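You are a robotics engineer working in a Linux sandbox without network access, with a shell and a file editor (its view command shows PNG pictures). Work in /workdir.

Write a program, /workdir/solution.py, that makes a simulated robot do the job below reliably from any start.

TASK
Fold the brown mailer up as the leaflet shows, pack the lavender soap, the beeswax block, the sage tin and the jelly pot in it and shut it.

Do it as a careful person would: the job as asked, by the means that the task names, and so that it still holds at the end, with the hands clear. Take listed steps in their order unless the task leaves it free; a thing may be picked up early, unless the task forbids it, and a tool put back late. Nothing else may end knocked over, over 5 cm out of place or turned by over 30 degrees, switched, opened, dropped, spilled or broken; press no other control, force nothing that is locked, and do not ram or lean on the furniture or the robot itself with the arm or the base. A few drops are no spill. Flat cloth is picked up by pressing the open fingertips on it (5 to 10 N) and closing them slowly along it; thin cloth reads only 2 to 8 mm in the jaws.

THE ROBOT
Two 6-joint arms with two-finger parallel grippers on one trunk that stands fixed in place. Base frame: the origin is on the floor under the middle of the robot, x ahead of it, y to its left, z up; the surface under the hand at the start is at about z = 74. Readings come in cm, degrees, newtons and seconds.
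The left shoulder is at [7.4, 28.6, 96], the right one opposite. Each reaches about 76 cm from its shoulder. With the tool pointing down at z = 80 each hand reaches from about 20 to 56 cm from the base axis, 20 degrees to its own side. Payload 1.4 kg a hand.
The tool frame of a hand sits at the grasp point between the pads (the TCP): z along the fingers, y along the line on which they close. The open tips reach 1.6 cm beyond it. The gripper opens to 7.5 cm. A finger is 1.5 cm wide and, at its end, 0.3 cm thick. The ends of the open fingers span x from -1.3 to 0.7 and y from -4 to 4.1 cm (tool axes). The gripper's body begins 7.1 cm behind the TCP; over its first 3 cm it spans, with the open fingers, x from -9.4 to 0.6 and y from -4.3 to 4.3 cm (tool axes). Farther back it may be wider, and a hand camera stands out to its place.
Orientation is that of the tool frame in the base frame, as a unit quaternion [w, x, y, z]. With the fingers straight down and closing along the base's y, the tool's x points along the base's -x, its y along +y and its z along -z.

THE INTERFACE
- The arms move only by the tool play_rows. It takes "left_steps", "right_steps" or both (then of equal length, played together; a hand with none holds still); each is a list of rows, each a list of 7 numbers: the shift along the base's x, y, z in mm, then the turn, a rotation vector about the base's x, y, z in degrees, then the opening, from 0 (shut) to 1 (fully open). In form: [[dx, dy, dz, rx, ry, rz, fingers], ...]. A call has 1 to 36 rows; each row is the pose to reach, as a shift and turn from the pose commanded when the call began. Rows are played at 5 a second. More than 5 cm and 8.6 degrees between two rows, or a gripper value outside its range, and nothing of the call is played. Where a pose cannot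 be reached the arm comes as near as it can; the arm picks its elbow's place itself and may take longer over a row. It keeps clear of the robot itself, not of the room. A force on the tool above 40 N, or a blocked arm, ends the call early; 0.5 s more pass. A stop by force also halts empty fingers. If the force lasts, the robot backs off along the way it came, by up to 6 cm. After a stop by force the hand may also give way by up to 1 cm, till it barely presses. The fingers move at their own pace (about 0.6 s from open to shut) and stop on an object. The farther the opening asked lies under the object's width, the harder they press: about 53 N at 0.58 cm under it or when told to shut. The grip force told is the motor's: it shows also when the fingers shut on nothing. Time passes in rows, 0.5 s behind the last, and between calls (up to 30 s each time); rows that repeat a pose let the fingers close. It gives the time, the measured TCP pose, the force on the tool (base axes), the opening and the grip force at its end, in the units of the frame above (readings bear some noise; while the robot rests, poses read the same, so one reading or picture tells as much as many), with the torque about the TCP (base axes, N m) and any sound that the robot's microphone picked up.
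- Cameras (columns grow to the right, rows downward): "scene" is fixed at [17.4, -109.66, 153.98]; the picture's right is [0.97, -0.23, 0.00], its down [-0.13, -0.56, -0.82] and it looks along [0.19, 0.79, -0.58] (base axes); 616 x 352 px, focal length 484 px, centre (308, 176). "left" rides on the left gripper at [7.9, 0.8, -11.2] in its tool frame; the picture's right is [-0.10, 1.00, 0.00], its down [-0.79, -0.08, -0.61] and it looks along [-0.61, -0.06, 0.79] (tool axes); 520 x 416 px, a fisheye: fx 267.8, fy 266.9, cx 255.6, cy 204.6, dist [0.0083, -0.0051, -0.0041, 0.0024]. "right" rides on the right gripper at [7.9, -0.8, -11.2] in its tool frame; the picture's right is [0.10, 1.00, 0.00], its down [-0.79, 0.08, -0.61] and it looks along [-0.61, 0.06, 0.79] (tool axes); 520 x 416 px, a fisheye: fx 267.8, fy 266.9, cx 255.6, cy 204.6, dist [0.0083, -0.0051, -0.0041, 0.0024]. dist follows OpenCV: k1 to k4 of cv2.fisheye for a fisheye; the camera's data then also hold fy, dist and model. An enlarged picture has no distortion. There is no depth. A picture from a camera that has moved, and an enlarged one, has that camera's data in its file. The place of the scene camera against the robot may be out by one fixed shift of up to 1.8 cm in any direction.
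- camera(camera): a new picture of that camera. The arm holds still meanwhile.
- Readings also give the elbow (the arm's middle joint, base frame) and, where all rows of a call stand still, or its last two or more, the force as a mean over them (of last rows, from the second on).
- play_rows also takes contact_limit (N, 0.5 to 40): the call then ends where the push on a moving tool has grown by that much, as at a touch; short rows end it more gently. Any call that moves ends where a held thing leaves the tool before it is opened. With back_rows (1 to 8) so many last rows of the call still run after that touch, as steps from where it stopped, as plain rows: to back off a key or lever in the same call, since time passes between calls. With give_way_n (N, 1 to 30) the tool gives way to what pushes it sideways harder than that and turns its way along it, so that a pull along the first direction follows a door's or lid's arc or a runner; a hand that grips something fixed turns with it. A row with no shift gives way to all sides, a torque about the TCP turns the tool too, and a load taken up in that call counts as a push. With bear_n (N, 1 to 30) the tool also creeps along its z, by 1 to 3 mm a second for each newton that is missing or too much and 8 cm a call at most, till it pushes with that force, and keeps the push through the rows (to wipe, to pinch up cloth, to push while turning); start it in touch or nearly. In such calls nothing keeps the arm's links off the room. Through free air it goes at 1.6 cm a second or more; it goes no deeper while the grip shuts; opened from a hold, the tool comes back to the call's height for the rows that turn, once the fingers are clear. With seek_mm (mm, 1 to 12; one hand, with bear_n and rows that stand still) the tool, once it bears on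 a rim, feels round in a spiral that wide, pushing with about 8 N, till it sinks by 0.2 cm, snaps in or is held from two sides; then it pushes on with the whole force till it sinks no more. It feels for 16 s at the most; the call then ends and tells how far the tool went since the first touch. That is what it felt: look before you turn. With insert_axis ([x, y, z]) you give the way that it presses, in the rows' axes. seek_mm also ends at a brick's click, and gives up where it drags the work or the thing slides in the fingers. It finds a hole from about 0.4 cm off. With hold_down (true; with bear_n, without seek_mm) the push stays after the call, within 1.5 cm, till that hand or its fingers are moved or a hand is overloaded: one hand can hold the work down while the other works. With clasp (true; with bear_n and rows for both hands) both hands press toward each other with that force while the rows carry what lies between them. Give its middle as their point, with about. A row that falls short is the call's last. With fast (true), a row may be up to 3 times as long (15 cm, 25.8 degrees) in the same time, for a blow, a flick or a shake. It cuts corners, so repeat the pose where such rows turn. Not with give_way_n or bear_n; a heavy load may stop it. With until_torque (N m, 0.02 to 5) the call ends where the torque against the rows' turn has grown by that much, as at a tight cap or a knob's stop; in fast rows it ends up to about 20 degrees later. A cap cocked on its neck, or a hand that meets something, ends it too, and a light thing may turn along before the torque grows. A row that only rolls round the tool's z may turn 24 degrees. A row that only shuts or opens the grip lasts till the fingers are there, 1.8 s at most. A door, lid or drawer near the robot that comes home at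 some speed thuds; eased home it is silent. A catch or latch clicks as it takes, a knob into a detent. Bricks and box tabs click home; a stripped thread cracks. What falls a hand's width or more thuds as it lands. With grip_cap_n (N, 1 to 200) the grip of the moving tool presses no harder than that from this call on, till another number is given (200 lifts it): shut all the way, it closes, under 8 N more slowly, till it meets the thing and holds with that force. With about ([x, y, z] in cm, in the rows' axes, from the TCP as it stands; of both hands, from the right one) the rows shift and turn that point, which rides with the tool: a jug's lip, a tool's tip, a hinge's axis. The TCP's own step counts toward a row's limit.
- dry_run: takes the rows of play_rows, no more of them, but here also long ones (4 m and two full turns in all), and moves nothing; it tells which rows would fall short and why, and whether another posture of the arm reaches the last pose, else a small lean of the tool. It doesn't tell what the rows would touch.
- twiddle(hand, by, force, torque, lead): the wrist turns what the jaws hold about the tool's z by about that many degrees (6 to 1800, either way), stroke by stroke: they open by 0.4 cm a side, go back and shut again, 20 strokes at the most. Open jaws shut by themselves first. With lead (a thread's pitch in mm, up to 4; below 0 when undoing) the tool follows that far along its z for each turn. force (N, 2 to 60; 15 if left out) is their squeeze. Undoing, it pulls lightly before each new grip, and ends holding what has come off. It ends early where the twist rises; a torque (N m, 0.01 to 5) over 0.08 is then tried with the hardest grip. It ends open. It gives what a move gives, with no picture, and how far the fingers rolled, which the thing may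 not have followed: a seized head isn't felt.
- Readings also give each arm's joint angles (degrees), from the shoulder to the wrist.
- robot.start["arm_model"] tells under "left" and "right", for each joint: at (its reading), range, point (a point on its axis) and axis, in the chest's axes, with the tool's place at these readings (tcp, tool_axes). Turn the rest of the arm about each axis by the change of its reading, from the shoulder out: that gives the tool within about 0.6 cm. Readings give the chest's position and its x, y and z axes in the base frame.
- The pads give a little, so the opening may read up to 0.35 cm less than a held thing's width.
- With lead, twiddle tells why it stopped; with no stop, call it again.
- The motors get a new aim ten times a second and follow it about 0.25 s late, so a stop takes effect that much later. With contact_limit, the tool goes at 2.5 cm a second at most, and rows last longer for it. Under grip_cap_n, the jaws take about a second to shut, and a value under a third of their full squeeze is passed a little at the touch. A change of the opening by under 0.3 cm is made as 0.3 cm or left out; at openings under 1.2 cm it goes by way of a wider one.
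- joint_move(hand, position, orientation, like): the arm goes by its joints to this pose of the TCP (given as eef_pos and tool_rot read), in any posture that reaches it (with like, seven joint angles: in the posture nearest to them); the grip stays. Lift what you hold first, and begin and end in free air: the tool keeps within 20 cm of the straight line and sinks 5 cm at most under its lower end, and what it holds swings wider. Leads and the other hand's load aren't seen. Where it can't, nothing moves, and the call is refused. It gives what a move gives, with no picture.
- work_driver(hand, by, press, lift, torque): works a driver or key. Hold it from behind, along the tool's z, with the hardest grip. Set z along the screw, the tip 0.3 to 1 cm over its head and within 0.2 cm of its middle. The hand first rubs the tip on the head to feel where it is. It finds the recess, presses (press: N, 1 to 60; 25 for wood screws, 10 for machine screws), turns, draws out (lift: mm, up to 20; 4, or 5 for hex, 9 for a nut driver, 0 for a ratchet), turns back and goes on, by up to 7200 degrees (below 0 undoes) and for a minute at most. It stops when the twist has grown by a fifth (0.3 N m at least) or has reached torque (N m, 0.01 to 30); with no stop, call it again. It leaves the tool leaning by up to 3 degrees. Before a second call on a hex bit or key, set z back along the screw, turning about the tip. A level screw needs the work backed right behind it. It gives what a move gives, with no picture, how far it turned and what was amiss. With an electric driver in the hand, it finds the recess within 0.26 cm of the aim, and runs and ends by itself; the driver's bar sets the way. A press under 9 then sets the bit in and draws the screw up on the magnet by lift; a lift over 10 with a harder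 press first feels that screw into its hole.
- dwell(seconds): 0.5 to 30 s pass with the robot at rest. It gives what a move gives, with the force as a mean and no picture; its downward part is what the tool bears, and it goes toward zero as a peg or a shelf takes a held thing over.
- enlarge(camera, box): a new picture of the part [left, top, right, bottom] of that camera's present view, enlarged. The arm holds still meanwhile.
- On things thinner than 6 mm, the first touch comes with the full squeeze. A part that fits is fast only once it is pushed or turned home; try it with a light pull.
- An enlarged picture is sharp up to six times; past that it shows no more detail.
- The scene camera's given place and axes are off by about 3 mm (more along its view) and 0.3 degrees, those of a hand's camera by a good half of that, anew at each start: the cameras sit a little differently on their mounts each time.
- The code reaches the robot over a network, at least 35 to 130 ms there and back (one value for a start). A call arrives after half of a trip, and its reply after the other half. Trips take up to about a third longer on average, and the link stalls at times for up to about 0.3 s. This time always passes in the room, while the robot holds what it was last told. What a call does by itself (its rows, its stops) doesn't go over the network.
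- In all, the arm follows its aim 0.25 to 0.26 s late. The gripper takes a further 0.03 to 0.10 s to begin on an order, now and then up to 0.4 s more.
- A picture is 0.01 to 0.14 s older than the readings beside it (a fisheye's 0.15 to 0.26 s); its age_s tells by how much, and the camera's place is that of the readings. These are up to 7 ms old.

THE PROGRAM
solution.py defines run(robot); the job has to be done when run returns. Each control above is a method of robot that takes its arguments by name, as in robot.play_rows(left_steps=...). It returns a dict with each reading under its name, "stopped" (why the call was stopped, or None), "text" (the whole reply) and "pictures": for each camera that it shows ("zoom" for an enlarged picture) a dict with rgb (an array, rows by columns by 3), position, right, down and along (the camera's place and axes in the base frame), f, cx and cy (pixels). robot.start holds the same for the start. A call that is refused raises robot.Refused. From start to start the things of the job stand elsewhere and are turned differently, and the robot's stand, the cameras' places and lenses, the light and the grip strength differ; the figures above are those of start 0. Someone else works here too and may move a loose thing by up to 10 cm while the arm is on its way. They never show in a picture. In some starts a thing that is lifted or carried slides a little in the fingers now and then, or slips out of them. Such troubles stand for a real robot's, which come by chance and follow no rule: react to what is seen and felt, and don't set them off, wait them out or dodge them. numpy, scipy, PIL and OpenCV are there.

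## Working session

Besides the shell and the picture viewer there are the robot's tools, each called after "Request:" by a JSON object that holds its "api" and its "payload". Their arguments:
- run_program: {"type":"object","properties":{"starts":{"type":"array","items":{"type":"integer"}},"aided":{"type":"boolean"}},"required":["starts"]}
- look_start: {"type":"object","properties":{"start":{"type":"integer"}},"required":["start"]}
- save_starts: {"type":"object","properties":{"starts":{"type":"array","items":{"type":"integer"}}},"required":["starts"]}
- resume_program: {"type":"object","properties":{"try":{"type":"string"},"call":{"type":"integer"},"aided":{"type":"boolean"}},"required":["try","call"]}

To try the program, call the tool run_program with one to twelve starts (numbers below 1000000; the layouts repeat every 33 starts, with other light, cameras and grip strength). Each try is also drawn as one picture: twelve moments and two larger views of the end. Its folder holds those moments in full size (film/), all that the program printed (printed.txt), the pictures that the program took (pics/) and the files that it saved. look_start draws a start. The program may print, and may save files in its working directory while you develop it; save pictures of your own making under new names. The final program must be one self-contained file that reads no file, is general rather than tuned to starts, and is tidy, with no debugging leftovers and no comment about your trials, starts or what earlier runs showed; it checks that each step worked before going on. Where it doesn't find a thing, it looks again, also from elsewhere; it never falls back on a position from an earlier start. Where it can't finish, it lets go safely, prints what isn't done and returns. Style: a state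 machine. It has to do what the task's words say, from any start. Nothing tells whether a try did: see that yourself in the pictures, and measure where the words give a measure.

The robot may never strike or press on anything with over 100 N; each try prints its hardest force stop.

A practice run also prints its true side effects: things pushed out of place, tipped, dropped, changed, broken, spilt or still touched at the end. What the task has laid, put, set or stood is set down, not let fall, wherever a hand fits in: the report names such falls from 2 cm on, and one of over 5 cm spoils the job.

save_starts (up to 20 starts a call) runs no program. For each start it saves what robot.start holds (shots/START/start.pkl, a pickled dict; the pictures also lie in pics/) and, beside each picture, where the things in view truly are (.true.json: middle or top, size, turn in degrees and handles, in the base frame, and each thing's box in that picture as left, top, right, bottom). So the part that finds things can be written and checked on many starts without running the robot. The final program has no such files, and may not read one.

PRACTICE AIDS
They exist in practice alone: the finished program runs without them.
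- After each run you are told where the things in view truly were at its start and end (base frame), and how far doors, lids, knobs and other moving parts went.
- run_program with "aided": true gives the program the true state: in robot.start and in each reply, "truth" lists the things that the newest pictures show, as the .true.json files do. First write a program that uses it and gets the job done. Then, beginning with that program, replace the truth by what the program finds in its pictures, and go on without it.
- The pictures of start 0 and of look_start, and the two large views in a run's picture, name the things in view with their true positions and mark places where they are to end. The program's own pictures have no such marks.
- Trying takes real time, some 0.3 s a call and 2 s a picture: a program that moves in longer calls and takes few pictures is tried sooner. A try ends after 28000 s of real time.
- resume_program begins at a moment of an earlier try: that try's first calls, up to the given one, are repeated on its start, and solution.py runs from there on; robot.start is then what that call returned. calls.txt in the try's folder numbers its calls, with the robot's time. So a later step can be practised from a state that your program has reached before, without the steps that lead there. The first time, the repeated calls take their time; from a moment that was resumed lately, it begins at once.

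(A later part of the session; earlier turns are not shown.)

```bash
cd /workdir/dev && wc -l src/*.py && ls /workdir | head -30 && ls /workdir/tries 2>/dev/null | tail -14
```

```text
   195 src/a_geom.py
    94 src/b_kin.py
   228 src/c_fit.py
   253 src/d_world.py
   229 src/e_body.py
   341 src/f_plan.py
   139 src/g_things.py
   190 src/h_look.py
   327 src/i_hands.py
   441 src/j_fold.py
   129 src/k_pack.py
   334 src/l_job.py
  2900 total
dev
pics
runs
shots
solution.py
start0
```

```bash
cd /workdir/dev && cat src/l_job.py
```

```text
# ---------------------------------------------------------------- the job

HALF_UP = 55
TRIES = dict(survey=4, clear=12, back_wall=16, front_wall=9, ears=12, side_walls=22, wings=10, pack=16, tuck=4, shut=9)


def beyond(point, low, high):
    """How far a point lies outside a rectangle."""
    return np.linalg.norm(point[:2] - np.clip(point[:2], low, high))


def wing_touch(side, holds):
    return Touch(side, 'wing' + SUFFIX[side], (19.8, 11.4 * SIGN[side]), holds, sidelong=True)


class Job(Packer):
    """The states of the job. Each does one step towards its goal, measures what came of it and names the next state."""

    def __init__(self, robot):
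        super().__init__(robot)
        self.overview, self.roles, self.parked = [], {}, {}
        self.nudges = []

    def look_round(self, points):
        return [self.overlook(side, (x, y * SIGN[side], TABLE), 36) for x, y in points for side in SIDES]

    def find_goods(self):
        for points in (SURVEY, WIDER_SURVEY):
            if any(thing.pose is None for thing in self.things):
                self.let_go()
                self.locate_goods(self.look_round(points))
                self.mind()
        missing = [thing.name for thing in self.things if thing.pose is None]
        if missing:
            raise Trouble('not found: ' + ', '.join(missing))

    def gauge(self, side, name):
        """Measures a fold that was just bent."""
        self.glance(side)
        angle = self.inspect(side, name)
        self.most[name] = ELASTIC + angle / KEPT if angle > 3 else 0.0

    def crease(self, name, touches, to, dwell, **options):
        """Folds a crease far over so that it stays, each time a little farther."""
        side = self.bend(name, touches, to + min(4 * self.attempts[name], 10), dwell, **options)
        self.attempts[name] += 1
        for ear in NAMES:
            if ear.startswith(name + 'ear'):
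                self.belief.expect(ear, -6, 12)
        return side

    def wall_touches(self, wall, sides):
        """The ways to push a wall inwards while the mailer is held at its side. The lid bends if it is pushed hard far from its crease."""
        holds = [(side, self.side_spots(OTHER[side])) for side in sides]
        if wall == 'back':
            places = (('lid', 17), ('lid', 19.5)) if self.belief.angles[wall] < HALF_UP else (('lid', 14.7), ('back', 11.2))
            return [Touch(side, panel, (u, 8.2 * SIGN[side]), spots, sidelong=True) for panel, u in places for side, spots in holds]
        return [Touch(side, 'front', (-10.35, (5.5 if spots is FLOOR_SPOTS else -3) * SIGN[side]), spots) for side, spots in holds]

    def keep_on_bench(self, shift=2.0, degrees=7, bench=BENCH):
        """Takes the mailer to the bench if it lies farther off than this."""
        with contextlib.suppress(NoRoom):
            for slack in (1, 1.3, 1.6):
                if np.greater(gap(self.belief.box, bench), (slack * shift, slack * degrees)).any():
                    self.haul(bench)

    def survey(self):
        shots = self.look_round(SURVEY)
        if not self.locate_mailer(shots[:2], 20, 180) and not self.locate_mailer(shots + self.look_round(WIDER_SURVEY), 20, 180):
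            raise Trouble('not found: the mailer')
        self.far_end = self.mailer()[:, 0].max()
        self.overview = shots
        self.locate_goods(shots)
        self.mind()
        self.find_goods()
        return 'clear'

    def hindrances(self, role, side, things):
        """What it costs a hand to pry the back wall off the table or to push it on, and which of these goods are in its way."""
        def cost(goods):
            self.mind(only=goods)
            if role == 'pry':
                return max(self.plan_flick(side, ['backear' + SUFFIX[side]], *EAR_FLICK).cost, self.plan_pry(side).cost)
            return self.plan_push(wing_touch(side, []), 'back', stages(16, 110, 30), 4).cost + 0.15 * (side != self.roles['pry'])

        free = cost([])
        things = [thing for thing in things if cost([thing]) > free + 0.3]
        self.mind()
        return free + 0.2 * len(things), things

    def elbow_room(self, place):
        """How far a place is from the way of the mailer to the bench, and from the hands there."""
        stops = [blend(self.belief.box, FAR_BENCH, s) for s in np.linspace(0, 1, 7)] + [BENCH]
        swept = [apply(inverse(stop), place) for stop in stops]
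        room = [beyond(point, -half, half) + 3.5 - i / 2 for i, point in enumerate(swept) for half in np.array([(12.5, 15.3), (6.3, 23.2)])]
        return min(room + [beyond(point, *corners) for point in swept[-2:] for corners in (((-2, -25), (5, 25)), ((-16, -18), (13, 18)))])

    def parking_places(self, thing, count=5):
        """Places (mailer frame) on the bare table that are out of the way."""
        s, places = np.sign(thing.pose[1, 3] - self.belief.box[1, 3]), []
        others = [other.pose[:3, 3] for other in self.things if other is not thing and other.pose is not None] + [0 * Z]
        for place in np.array([(x, y * s, TABLE) for x in range(27, 61, 3) for y in range(30, 55, 3)]):
            ring = place + np.vstack([circle(5), circle(12)])
            bare = np.max([sample(view.bare, view.project(apply(inverse(camera), ring))[None])[0] for view, camera in map(self.sight, self.overview)], axis=0)
            near = min(beyond(apply(inverse(self.belief.box), place) * (1, SIGN[side], 1), (4, 10), (27, 29)) for side in self.roles.values())
            if bare.mean() > 0.9 and cdist([place], others).min() > 9.5 and self.elbow_room(place) > 6 and near > 4:
                places.append(place)
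        if not places:
            raise NoRoom(f'there is no free place for the {thing.name}')
        places.sort(key=lambda place: np.hypot(place[0] - 42, place[1] - 33 * s) + 0.3 * np.linalg.norm(place - thing.pose[:3, 3]))
        return [inverse(self.belief.box) @ flat_pose(x, y, np.degrees(np.arctan2(y - 30 * s, x - 6))) for x, y, _ in places[:count]]

    def in_the_way(self):
        """Shares the first steps out between the hands; gives the goods that have to be set aside."""
        loose = [thing for thing in self.things if thing.pose is not self.parked.get(thing.name)]
        blocking = [thing for thing in loose if self.elbow_room(thing.pose[:3, 3]) < 5]
        for role in ('pry', 'push'):
            plans = {side: self.hindrances(role, side, [thing for thing in loose if thing not in blocking])
                     for side in SIDES if self.roles.get(role, side) == side}
            self.roles[role] = min(plans, key=lambda side: plans[side][0])
            blocking += plans[self.roles[role]][1]
        return blocking

    def clear(self):
        """Sets aside the goods that lie where the mailer or the hands must go."""
        if not self.carried:
            self.find_goods()
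            thing = max(self.in_the_way(), key=lambda thing: abs(thing.pose[1, 3]), default=None)
            if not thing:
                return 'back_wall'
            try:
                self.take_up(thing, self.parking_places(thing))
            except NoRoom:
                self.parked[thing.name] = thing.pose
                self.mind()
                return 'clear'
        thing = self.carried
        self.set_down(self.parking_places(thing))
        self.parked[thing.name] = thing.pose
        return 'clear'

    def stands(self, wall):
        """Whether a wall stands upright enough; a little less will do after each attempt."""
        return self.belief.angles[wall] > 86 - 2.5 * self.attempts[wall]

    def back_wall(self):
        back = self.belief.angles['back']
        side = self.roles['pry' if back < 12 else 'push']
        ear = 'backear' + SUFFIX[side]
        if back < 12 and self.belief.angles[ear] < 6:
            self.flick(side, [ear], *EAR_FLICK)
            self.gauge(side, ear)
            return 'back_wall'
        if back < 12:
            self.pry(side)
        elif back < 30:
            self.bend('back', [wing_touch(side, FLOOR_SPOTS)], 85, 5, off=4, force=28)
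            self.attempts['back'] = 0
        elif not self.stands('back'):
            push, to, dwell = (self.bend, 126, 5) if back < HALF_UP else (self.crease, 150, 60)
            try:
                side = push('back', self.wall_touches('back', (side, OTHER[side])), to, dwell, off=3, force=28)
            except NoRoom:
                self.haul(blend(self.belief.box, BENCH, 0.45))
                return 'back_wall'
        else:
            return 'front_wall'
        self.belief.loosen([ear, 'wing' + SUFFIX[side]], 6)
        self.belief.loosen(['lid'], 3)
        self.gauge(side, 'back')
        return 'back_wall'

    def front_wall(self):
        if self.belief.angles['front'] < HALF_UP - 4 * self.attempts['scoop']:
            self.keep_on_bench(1.7, 7, FAR_BENCH)
            side = min(SIDES, key=lambda side: self.plan_drape(side)[0].cost + 0.3 * (side == self.roles['push']))
            self.scoop_front(side)
        elif not self.stands('front'):
            self.keep_on_bench()
            side = self.crease('front', self.wall_touches('front', self.free_first()), 149, 60, force=28)
        else:
            return 'ears'
        self.gauge(side, 'front')
        return 'front_wall'

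    def ears(self):
        self.keep_on_bench()
        for side, (wall, u) in itertools.product(self.free_first(), (('front', -8.4), ('back', 8.6))):
            ear = wall + 'ear' + SUFFIX[side]
            if self.belief.doubts[ear] > 4:
                self.inspect(self.free_first()[0], ear)
            if self.belief.angles[ear] < 76:
                self.crease(ear, [Touch(side, ear, (u, 13.5 * SIGN[side]), FLOOR_SPOTS)], 148, 15, force=24)
                self.belief.loosen([wall], 6)
                self.gauge(side, ear)
                return 'ears'
        return 'side_walls'

    def side_walls(self):
        sides = [side for side in self.free_first() if side not in self.locked]
        if not sides:
            return 'wings'
        angles = self.belief.angles
        side = max(sides, key=lambda side: angles['outer' + SUFFIX[side]] > 22)
        outer = 'outer' + SUFFIX[side]
        slack = [wall for wall in WALLS if angles[wall] < (85, 84, 0)[self.nudges.count(wall)]]
        if angles[outer] < 22:
            self.flick(side, flap_of(side), *FLAP_FLICK)
            self.gauge(side, outer)
        elif slack:
            self.nudges.append(slack[0])
            self.gauge(self.bend(slack[0], self.wall_touches(slack[0], (side, OTHER[side])), 98, force=26), slack[0])
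        else:
            self.nudges.clear()
            clicks = self.clicks
            self.roll(side)
            if self.clicks > clicks or not self.sprang_open(side):
                self.press_home(side)
            if self.clicks > clicks:
                self.locked.add(side)
                self.belief.fix(wall_of(side) + list(WALLS) * (len(self.locked) - 1), 90)
        return 'side_walls'

    def wings(self):
        if max(self.belief.angles['wingL'], self.belief.angles['wingR']) < 40:
            self.keep_on_bench(1.2, 4)
        for side in self.free_first():
            wing = 'wing' + SUFFIX[side]
            if self.belief.angles[wing] < 40:
                self.turn_wing(side)
            elif self.belief.angles[wing] < 80:
                side = self.crease(wing, [Touch(hand, wing, (18.6, 12.8 * SIGN[side]), FLOOR_SPOTS) for hand in (side, OTHER[side])], 147, 15)
            else:
                continue
            self.belief.loosen(['lid'], 3)
            self.gauge(side, wing)
            return 'wings'
        return 'pack'

    def packed(self, thing):
        return thing.pose is not None and not beyond(apply(inverse(self.belief.box), thing.pose[:3, 3]), 1 - FLOOR_HALF, FLOOR_HALF - 1)

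    def towards_slot(self, step, thing):
        """A thing goes straight to its place in the tray, or by way of one where it can be grasped better."""
        try:
            step([slot_of(thing)])
        except NoRoom:
            step(self.parking_places(thing))

    def pack(self):
        if not self.carried:
            self.find_goods()
            loose = [thing for thing in self.things if not self.packed(thing)]
            if not loose:
                return 'tuck'
            self.towards_slot(partial(self.take_up, loose[0]), loose[0])
        self.towards_slot(self.set_down, self.carried)
        return 'pack'

    def tuck(self):
        if self.belief.angles['tuck'] > 35:
            return 'shut'
        self.keep_on_bench(1.5, 6)
        self.gauge(self.turn_tuck(), 'tuck')
        return 'tuck'

    def shut(self):
        lid = self.belief.angles['lid']
        if lid > max(88.5 - 2 * self.attempts['lid'], 85):
            return 'done'
        if lid > 66:
            self.attempts['lid'] += 1
            side = self.press_lid()
        elif lid > 18:
            side = self.reopen()
        else:
            self.keep_on_bench(1.5, 6)
            side = self.shut_lid()
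        if self.inspect(side, 'lid') < 66:
            self.inspect(side, 'tuck')
        return 'shut'

    def put_back(self):
        if self.carried:
            self.set_down(self.parking_places(self.carried))

    def loosen_hands(self):
        """Stops pushing, lets go of the mailer and draws both hands clear; what is carried stays in the fingers."""
        self.holder = None
        for side in sorted(SIDES, key=lambda side: -self.arms[side].push[2]):
            if side != self.carrier:
                self.anchor(side)
                if side in self.busy and self.arms[side].width > 0.1:
                    self.grip(side, min(self.arms[side].width + 2.5, OPEN), grip_cap_n=200)
                T, tip = self.meant(side), self.tip(side)
                inside = beyond(tip, -FLOOR_HALF, FLOOR_HALF) < 1 and tip[2] < 8 and T[2, 2] < -0.6
                self.reach_for(side, shifted(T, (11 - tip[2]) * Z) if inside else shifted(drawn_back(T, 7), Z))
        self.busy &= {self.carrier}
        for side in SIDES:
            self.retire(side)

    def recover(self):
        if self.carried:
            self.check_grip()
        self.loosen_hands()
        if self.overview:
            self.belief.loosen(self.working, 35)
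            self.doubt()
            shots = [self.overlook(side, self.belief.box[:3, 3], 36, 25) for side in SIDES if side != self.carrier]
            if not any(self.locate_mailer(shots, *reach) for reach in ((0, 0), (10, 30), (20, 180))):
                raise Trouble('not found: the mailer')

    def work(self):
        state, tries, upsets = 'survey', dict.fromkeys(TRIES, 0), 0
        while state != 'done' and tries[state] < TRIES[state] and upsets < 5:
            try:
                if upsets:
                    self.recover()
                tries[state], upsets = tries[state] + 1, 0
                state = getattr(self, state)()
            except (Trouble, self.robot.Refused) as trouble:
                print(f'{state}: {trouble}')
                upsets += 1
        for step in (self.put_back, self.loosen_hands):
            with contextlib.suppress(Trouble, self.robot.Refused):
                step()
        if state != 'done':
            print('Not done:', ', '.join(list(TRIES)[list(TRIES).index(state):]))


def run(robot):
    Job(robot).work()
```

```bash
cd /workdir/dev && cat src/i_hands.py
```

```text
# ---------------------------------------------------------------- holding, pushing and pinching card

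SUFFIX = {'left': 'L', 'right': 'R'}
WALLS = ('front', 'back')
MOMENT = dict(front=31, back=31, lid=28, tuck=22, frontear=9, backear=9, wing=17, outer=20)
ELASTIC, KEPT = 14.0, 0.66
UPRIGHT = ATTITUDES[ATTITUDES[:, 2, 2] < -0.7]
SIDELONG = {side: np.array([hand(0 * Z, slanting(ahead, -lean * SIGN[side]), heading(back))[:3, :3]
                            for ahead in range(-20, 51, 10) for lean in (57, 62) for back in (160, 180, 200)]) for side in SIDES}
FLOOR_HALF, RIM = np.array([6.15, 9.83]), 6.6
FLOOR_SPOTS = [(u, v, CARD) for u in (-2.5, 0, 2.5) for v in (-6, -3, 0, 3, 6)]


def crease_of(angles, name):
    T = panel_poses(angles)[name]
    return apply(T, PANELS[name][1]), T[:3, :3] @ PANELS[name][2]


def spot_on(angles, panel, spot, sense=1):
    """A point on a panel's outer face, and the direction of the push that folds it; with sense -1 the inner face."""
    T = panel_poses(angles)[panel]
    return apply(T, [*spot, CARD * (sense < 0)]), sense * T[:3, 2]


def lever(angles, crease, point, towards):
    origin, axis = crease_of(angles, crease)
    return np.cross(point - origin, towards) @ axis


def tipping(spots, force, way):
    """For each spot that is held down with this force: a cost that grows as a push comes near to tipping or turning the mailer."""
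    point, push = apply(way.T, TIP * Z), way.push
    load = force + 1.0 - push[2]
    centre = (force * spots[:, :2] - push[2] * point[:2] + push[:2] * (point[2] - 0.6 * spots[:, 2:])) / load
    turning = np.abs(np.cross(point - spots, push * (1, 1, 0))[:, 2]) / (5 * load)
    margin = (FLOOR_HALF - np.abs(centre)) / np.clip(FLOOR_HALF - np.abs(spots[:, :2]), 0.1, 3.5)
    return penalty(margin.min(axis=1)) * (point[2] > 2) + turning ** 2


def wall_of(side):
    """The panels that make up a finished side wall."""
    return [name + SUFFIX[side] for name in ('outer', 'top', 'inner', 'frontear', 'backear')]


def pinching(spots, directions):
    """Poses (flat blank's frame) that pinch the card at these spots, the fingers pointing in these directions."""
    return np.array([hand(np.r_[spot, CARD / 2] + TIP * heading(a), heading(a), heading(a + b))
                     for spot in spots for a in directions for b in (90, -90)])


def stages(first, last, step):
    return np.linspace(first, last, 2 + int(abs(last - first) / step))


def rest_of(most):
    """The angle to which a crease springs back after it was held for a while at this one."""
    return KEPT * max(most - ELASTIC, 0)


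class Touch:
    """A spot on a panel for one hand's shut fingertips to push, and the spots where the other hand may hold the mailer.
    A sidelong finger comes in from the side, under the lid's wing."""

    def __init__(self, side, panel, spot, holds, sidelong=False):
        self.side, self.panel, self.spot, self.holds, self.sidelong = side, panel, spot, holds, sidelong
        self.attitudes = SIDELONG[side] if sidelong else ATTITUDES
        self.spare = ('wing' + SUFFIX[side], 'lid', 'backear' + SUFFIX[side]) if sidelong else ()
        self.sense = 1

    def at(self, angles):
        return spot_on(angles, self.panel, self.spot, self.sense)

    def entry(self, T):
        return shifted(T, (0, (17.5 - abs(self.spot[1])) * SIGN[self.side], 0.6)) if self.sidelong else drawn_back(T, 4.0)


class Hands(Lookout):
    """One hand holds the mailer down while the other pushes or turns a panel. Poses are in the mailer's frame."""

    def __init__(self, robot):
        super().__init__(robot)
        self.holder, self.pinches, self.locked, self.working = None, False, set(), []
        self.most, self.attempts = dict.fromkeys(NAMES, 0.0), Counter()

    def approach(self, course):
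        if course.cost >= AWKWARD:
            raise NoRoom(f'the {course.side} hand finds no room')
        self.belief.nudged(0.15, 0.5)
        self.arrive(course.side, course.ways[0])
        self.working = [name for name, angle in self.belief.angles.items()
                        if any(abs(station.folds.get(name, angle) - angle) > 12 for station in course.stations)]

    def free_first(self):
        return sorted(SIDES, key=lambda side: side == self.holder)

    def side_spots(self, side, height=RIM):
        """Where the mailer can be held at one side: at this height of the finished wall, or on its flap while that lies flat."""
        if side in self.locked:
            return [(u, 9.5 * SIGN[side], height) for u in (-3, -1.5, 0, 1.5, 3)]
        flat = self.belief.angles['outer' + SUFFIX[side]] < 8
        return [(u, v * SIGN[side], CARD) for u in (-3, -1.5, 0, 1.2) for v in (13, 14.3)] if flat else FLOOR_SPOTS

    def plan_hold(self, course, spots, force):
        """How the other hand can press on one of these spots, or pinch a wall there, clear of a course; no stations if it does so already."""
        side, pinch = OTHER[course.side], CARD < spots[0][2] < RIM
        surroundings = dict(others=self.swept(course), cloud=self.wake(course))

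        def holding(poses):
            places = poses[:, :3, 3] + TIP * poses[:, :3, 2]
            on_floor = (np.abs(places[:, :2]) < FLOOR_HALF).all(axis=1) & (not pinch)
            off_centre = (np.abs(places[:, 0]) < FLOOR_HALF[0]) * (places[:, 0] / (4 + places[:, 2])) ** 2
            unsteady = np.where(on_floor, np.max([tipping(places, force, way) for way in course.ways], axis=0), off_centre)
            return Station(poses, 3.0 * pinch, -force * Z, spare=wall_of(side) * pinch, dislike=unsteady + (3 - 2 * pinch) * (1 + poses[:, 2, 2]))

        if self.holder == side and cdist([self.tip(side)], spots).min() < 2.2:
            cost = self.awkwardness(side, holding(self.meant(side)[None]), **surroundings)[0]
            if cost < 1.4:
                return Course(side, [], [], cost)
        if pinch:
            down = holding(np.array([hand(spot, leaning(0, ahead), back * X) for spot in spots for ahead in range(0, 45, 7) for back in (-1, 1)]))
        else:
            down = holding(np.vstack([touching(np.array(spot), -Z, UPRIGHT) for spot in spots]))
        return self.plan_rigid(side, [down, Station(shifted(down.poses, (3 + down.grip / 2) * Z), down.grip)], **surroundings)

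    def touch_down(self, side, T):
        """Lowers the shut fingertips from just above a pose till they rest on the card."""
        self.go({side: shifted(T, 0.7 * Z)}, speed=1.0)
        self.settle([side], 0.15, 2)
        self.go({side: [shifted(T, -0.4 * Z), Way(shifted(T, -0.2 * Z), None, -4 * Z)]}, speed=0.7)

    def bear_down(self, side, force, pinches=False):
        if not self.go({side: Way(self.here(side), None, -force * Z)}):
            raise Trouble(f'the {side} hand cannot bear down on the mailer')
        self.holder, self.pinches = side, pinches
        self.busy.add(side)
        self.check_hold()

    def hold(self, course, force, lying=True):
        """Presses the mailer on the table; lying tells whether it lies flat there already."""
        side = course.side
        if course.cost >= AWKWARD:
            raise NoRoom(f'the {side} hand finds no place to hold the mailer')
        if course.stations:
            down, above = course.ways
            self.let_go()
            (self.arrive if lying else self.bring)(side, above)
            if down.grip:
                self.go({side: down.T}, speed=1.2)
                self.settle([side], 0.2, 2)
                self.grip(side, 0)
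            else:
                self.touch_down(side, down.T)
                if lying:
                    self.felt(side, TABLE + apply(down.T, TIP * Z)[2] - np.abs(down.T[2, :2]) @ (0.6, 0.3))
            self.bear_down(side, force, down.grip > 0)

    def check_hold(self):
        side = self.holder
        if side and self.meant(side)[2, 3] - self.here(side)[2, 3] > 1.5:
            raise Trouble(f'the {side} hand slid off the mailer')

    def let_go(self):
        if self.holder:
            side, self.holder = self.holder, None
            self.busy.discard(side)
            T = self.here(side)
            if self.pinches:
                self.go({side: T})
                self.grip(side, 3.0)
            self.go({side: [T, shifted(T, (3 + 2 * self.pinches) * Z)]}, speed=1.2)
            self.belief.loosen([wall for wall in WALLS if self.belief.angles[wall] > 50], 2.5)

    def choose(self, options, force):
        """Of several (planner of a course, spots to hold), the course and the hold that both hands can do best."""
        plans = []
        for planner, spots in options:
            course = planner()
            if course.cost < AWKWARD:
                plans.append((course, self.plan_hold(course, spots, force)))
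                if max(part.cost for part in plans[-1]) < 1.0:
                    break
        if not plans:
            raise NoRoom('the hands find no room')
        return min(plans, key=lambda plan: max(part.cost for part in plan))

    def prepare(self, options, force=18):
        course, hold = self.choose(options, force)
        self.hold(hold, force)
        self.approach(course)
        return course

    def shove(self, side, path, speed=1.0):
        """One hand pushes along its ways while the holder leans against the level part of the push."""
        paths = {side: path}
        if self.holder:
            T, down = self.meant(self.holder), self.arms[self.holder].push[2]
            paths[self.holder] = [Way(T, None, (*(-0.6 * way.push[:2]), down)) for way in path]
        if not self.go(paths, speed=speed):
            raise Trouble(f'the {side} hand was stopped')
        self.check_hold()

    def spring(self, crease, angle, sense=1):
        """The moment (N cm) with which a crease resists at this angle."""
        full = MOMENT[crease.rstrip('LR')]
        if sense < 0:
            return full * np.clip((self.belief.angles[crease] - 10 - angle) / 40, 0, 1)
        most = max(angle, self.most[crease])
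        return full * np.clip((angle - rest_of(most)) / max(most - rest_of(most), 13), 0, 1)

    def creased(self, crease, angle, held=False):
        """Notes how far a crease was bent; gives the angle at which it should come to rest."""
        self.most[crease] = max(self.most[crease], angle - 2 - (0 if held else 0.12 * angle))
        return min(rest_of(self.most[crease]), angle)

    def loaded(self, touch, folds):
        """Fold angles and force as a touch holds the first of these folds; the other creases give."""
        angles, crease = {**self.belief.angles, **folds}, next(iter(folds))
        point, towards = touch.at(angles)
        force = self.spring(crease, angles[crease], touch.sense) / abs(lever(angles, crease, point, towards))
        braced = touch.sense < 0 or len(self.locked) == 2
        for name in np.array(NAMES)[ANCESTORS[NAMES.index(touch.panel)]]:
            if name not in folds:
                stiffness = 13 if braced and name == 'back' else MOMENT[name.rstrip('LR')] / 11
                angles[name] += np.clip(force * lever(angles, name, point, towards) / stiffness, -11, 11)
        return angles, force

    def finger_station(self, touch, folds, off=0.0, attitudes=None):
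        """A fingertip on its spot, or off cm before it."""
        attitudes = touch.attitudes if attitudes is None else attitudes
        angles, force = ({**self.belief.angles, **folds}, 0) if off else self.loaded(touch, folds)
        point, towards = touch.at(angles)
        point = np.maximum(point - off * towards, (-np.inf, -np.inf, 0.9 if touch.sidelong else 1.1))
        facing = attitudes[:, :, 2] @ towards
        dislike = (0.15 + 0.04 * force) * np.sqrt(np.maximum(1 - facing ** 2, 0)) + (0.6 if touch.sidelong else 2.5) * np.maximum(0.15 - facing, 0)
        dislike += (np.maximum(-0.45 - facing, 0) / 0.15) ** 2
        return Station(touching(point, towards, attitudes), 0, force * towards, angles, touch.spare, dislike)

    def plan_push(self, touch, crease, angles, off):
        """A fingertip's course through these angles of a crease."""
        before = self.finger_station(touch, {crease: angles[0]}, off)
        stations = [Station(touch.entry(before.poses), folds=before.folds), before] + [self.finger_station(touch, {crease: a}) for a in angles]
        course = self.plan_supple(touch.side, stations)
        course.touch = touch
        return course

    def reached(self, touch, crease, angle):
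        """The angle to which the fingertip, as it reads, has pushed a crease that should be at this one."""
        angles = self.loaded(touch, {crease: angle})[0]
        point, towards = touch.at(angles)
        origin, axis = crease_of(angles, crease)
        contact = self.tip(touch.side) + np.abs(towards @ self.here(touch.side)[:3, :2]) @ (0.6, 0.3) * towards
        return angle + angle_about(axis, point - origin, contact - origin)

    def bend(self, crease, touches, to, dwell=0, off=1.2, force=18):
        """Pushes a crease round to an angle by one of these touches; gives the hand that did."""
        sense = np.sign(to - self.belief.angles[crease])

        def start():
            return self.belief.angles[crease] - sense * min(1.5 * self.belief.doubts[crease], 10)

        angles = stages(start(), to, 24)
        for touch in touches:
            touch.sense = sense
        course = self.prepare([(partial(self.plan_push, touch, crease, angles, off), touch.holds) for touch in touches], force)
        side, touch, first = course.side, course.touch, start()

        def way(angle, off=0.0):
            k = np.interp(sense * angle, sense * angles, range(len(angles)))
            i = min(int(k), len(angles) - 2)
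            attitude = blend(course.ways[i + 2].T, course.ways[i + 3].T, k - i)[None, :3, :3]
            return self.finger_station(touch, {crease: angle}, off, attitude).way(0)

        self.go({side: self.finger_station(touch, {crease: first}, off, course.ways[1].T[None, :3, :3]).way(0)}, speed=1.0)
        self.shove(side, [way(a) for a in stages(first, to, 12)])
        aim, got = to, self.reached(touch, crease, to)
        for _ in range(3):
            step, before = np.clip(1.2 * (to - got), -10, 10), got
            if sense * step < 4:
                break
            aim += step
            self.shove(side, [way(aim)])
            got = self.reached(touch, crease, to)
            if (got - before) / step < 0.45:
                break
        for waited in range(0, dwell, 30):
            self.robot.dwell(seconds=min(dwell - waited, 30))
        if sense > 0:
            rest = self.creased(crease, got, dwell > 0)
        else:
            rest = got + 9 + 0.4 * max(first - ELASTIC - got, 0)
            self.most[crease] = min(self.most[crease], ELASTIC + (rest + 16) / KEPT)
        self.shove(side, [way(a) for a in stages(to, rest - 3 * sense, 12)[1:]] + [way(rest - 3 * sense, off)], speed=1.2)
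        self.reach_for(side, touch.entry(self.meant(side)))
        self.belief.expect(crease, rest, 7)
        self.belief.nudged(0.3, 1)
        return side

    def plan_twist(self, side, panel, spots, directions, steps, places=None):
        """A pinch on a panel that can stay as it is through these changes of the folds, with the mailer at these places."""
        wall = panel.startswith('outer')
        spare = wall_of(side) if wall else [panel]
        grips, angles = shifted(pinching(spots, directions), 0.35 * wall * Z), self.belief.angles
        places = places or [None] * len(steps)
        first, last = panel_poses(angles)[panel] @ grips, panel_poses({**angles, **steps[-1]})[panel] @ grips
        stations = ([Station(drawn_back(first, 5.5), 3.0), Station(first, 3.0, spare=spare)]
                    + [Station(panel_poses({**angles, **folds})[panel] @ grips, CARD, folds=folds, spare=spare, place=place)
                       for folds, place in zip(steps, places)]
                    + [Station(drawn_back(last, 4.0), 2.0, folds=steps[-1], spare=spare, place=places[-1])])
        course = self.plan_rigid(side, stations)
        course.panel, course.pinch = panel, grips[course.picks[0]]
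        return course

    def twist(self, course, steps):
        self.go({course.side: [panel_poses({**self.belief.angles, **folds})[course.panel] @ course.pinch for folds in steps]}, speed=1.2)

    def seize(self, course):
        self.twist(course, [{}])
        self.settle([course.side], 0.2)
        self.grip(course.side, 0)
        self.busy.add(course.side)

    def release(self, side, distance=7.5):
        self.grip(side, 2.0)
        self.busy.discard(side)
        self.reach_for(side, drawn_back(self.meant(side), distance))
```

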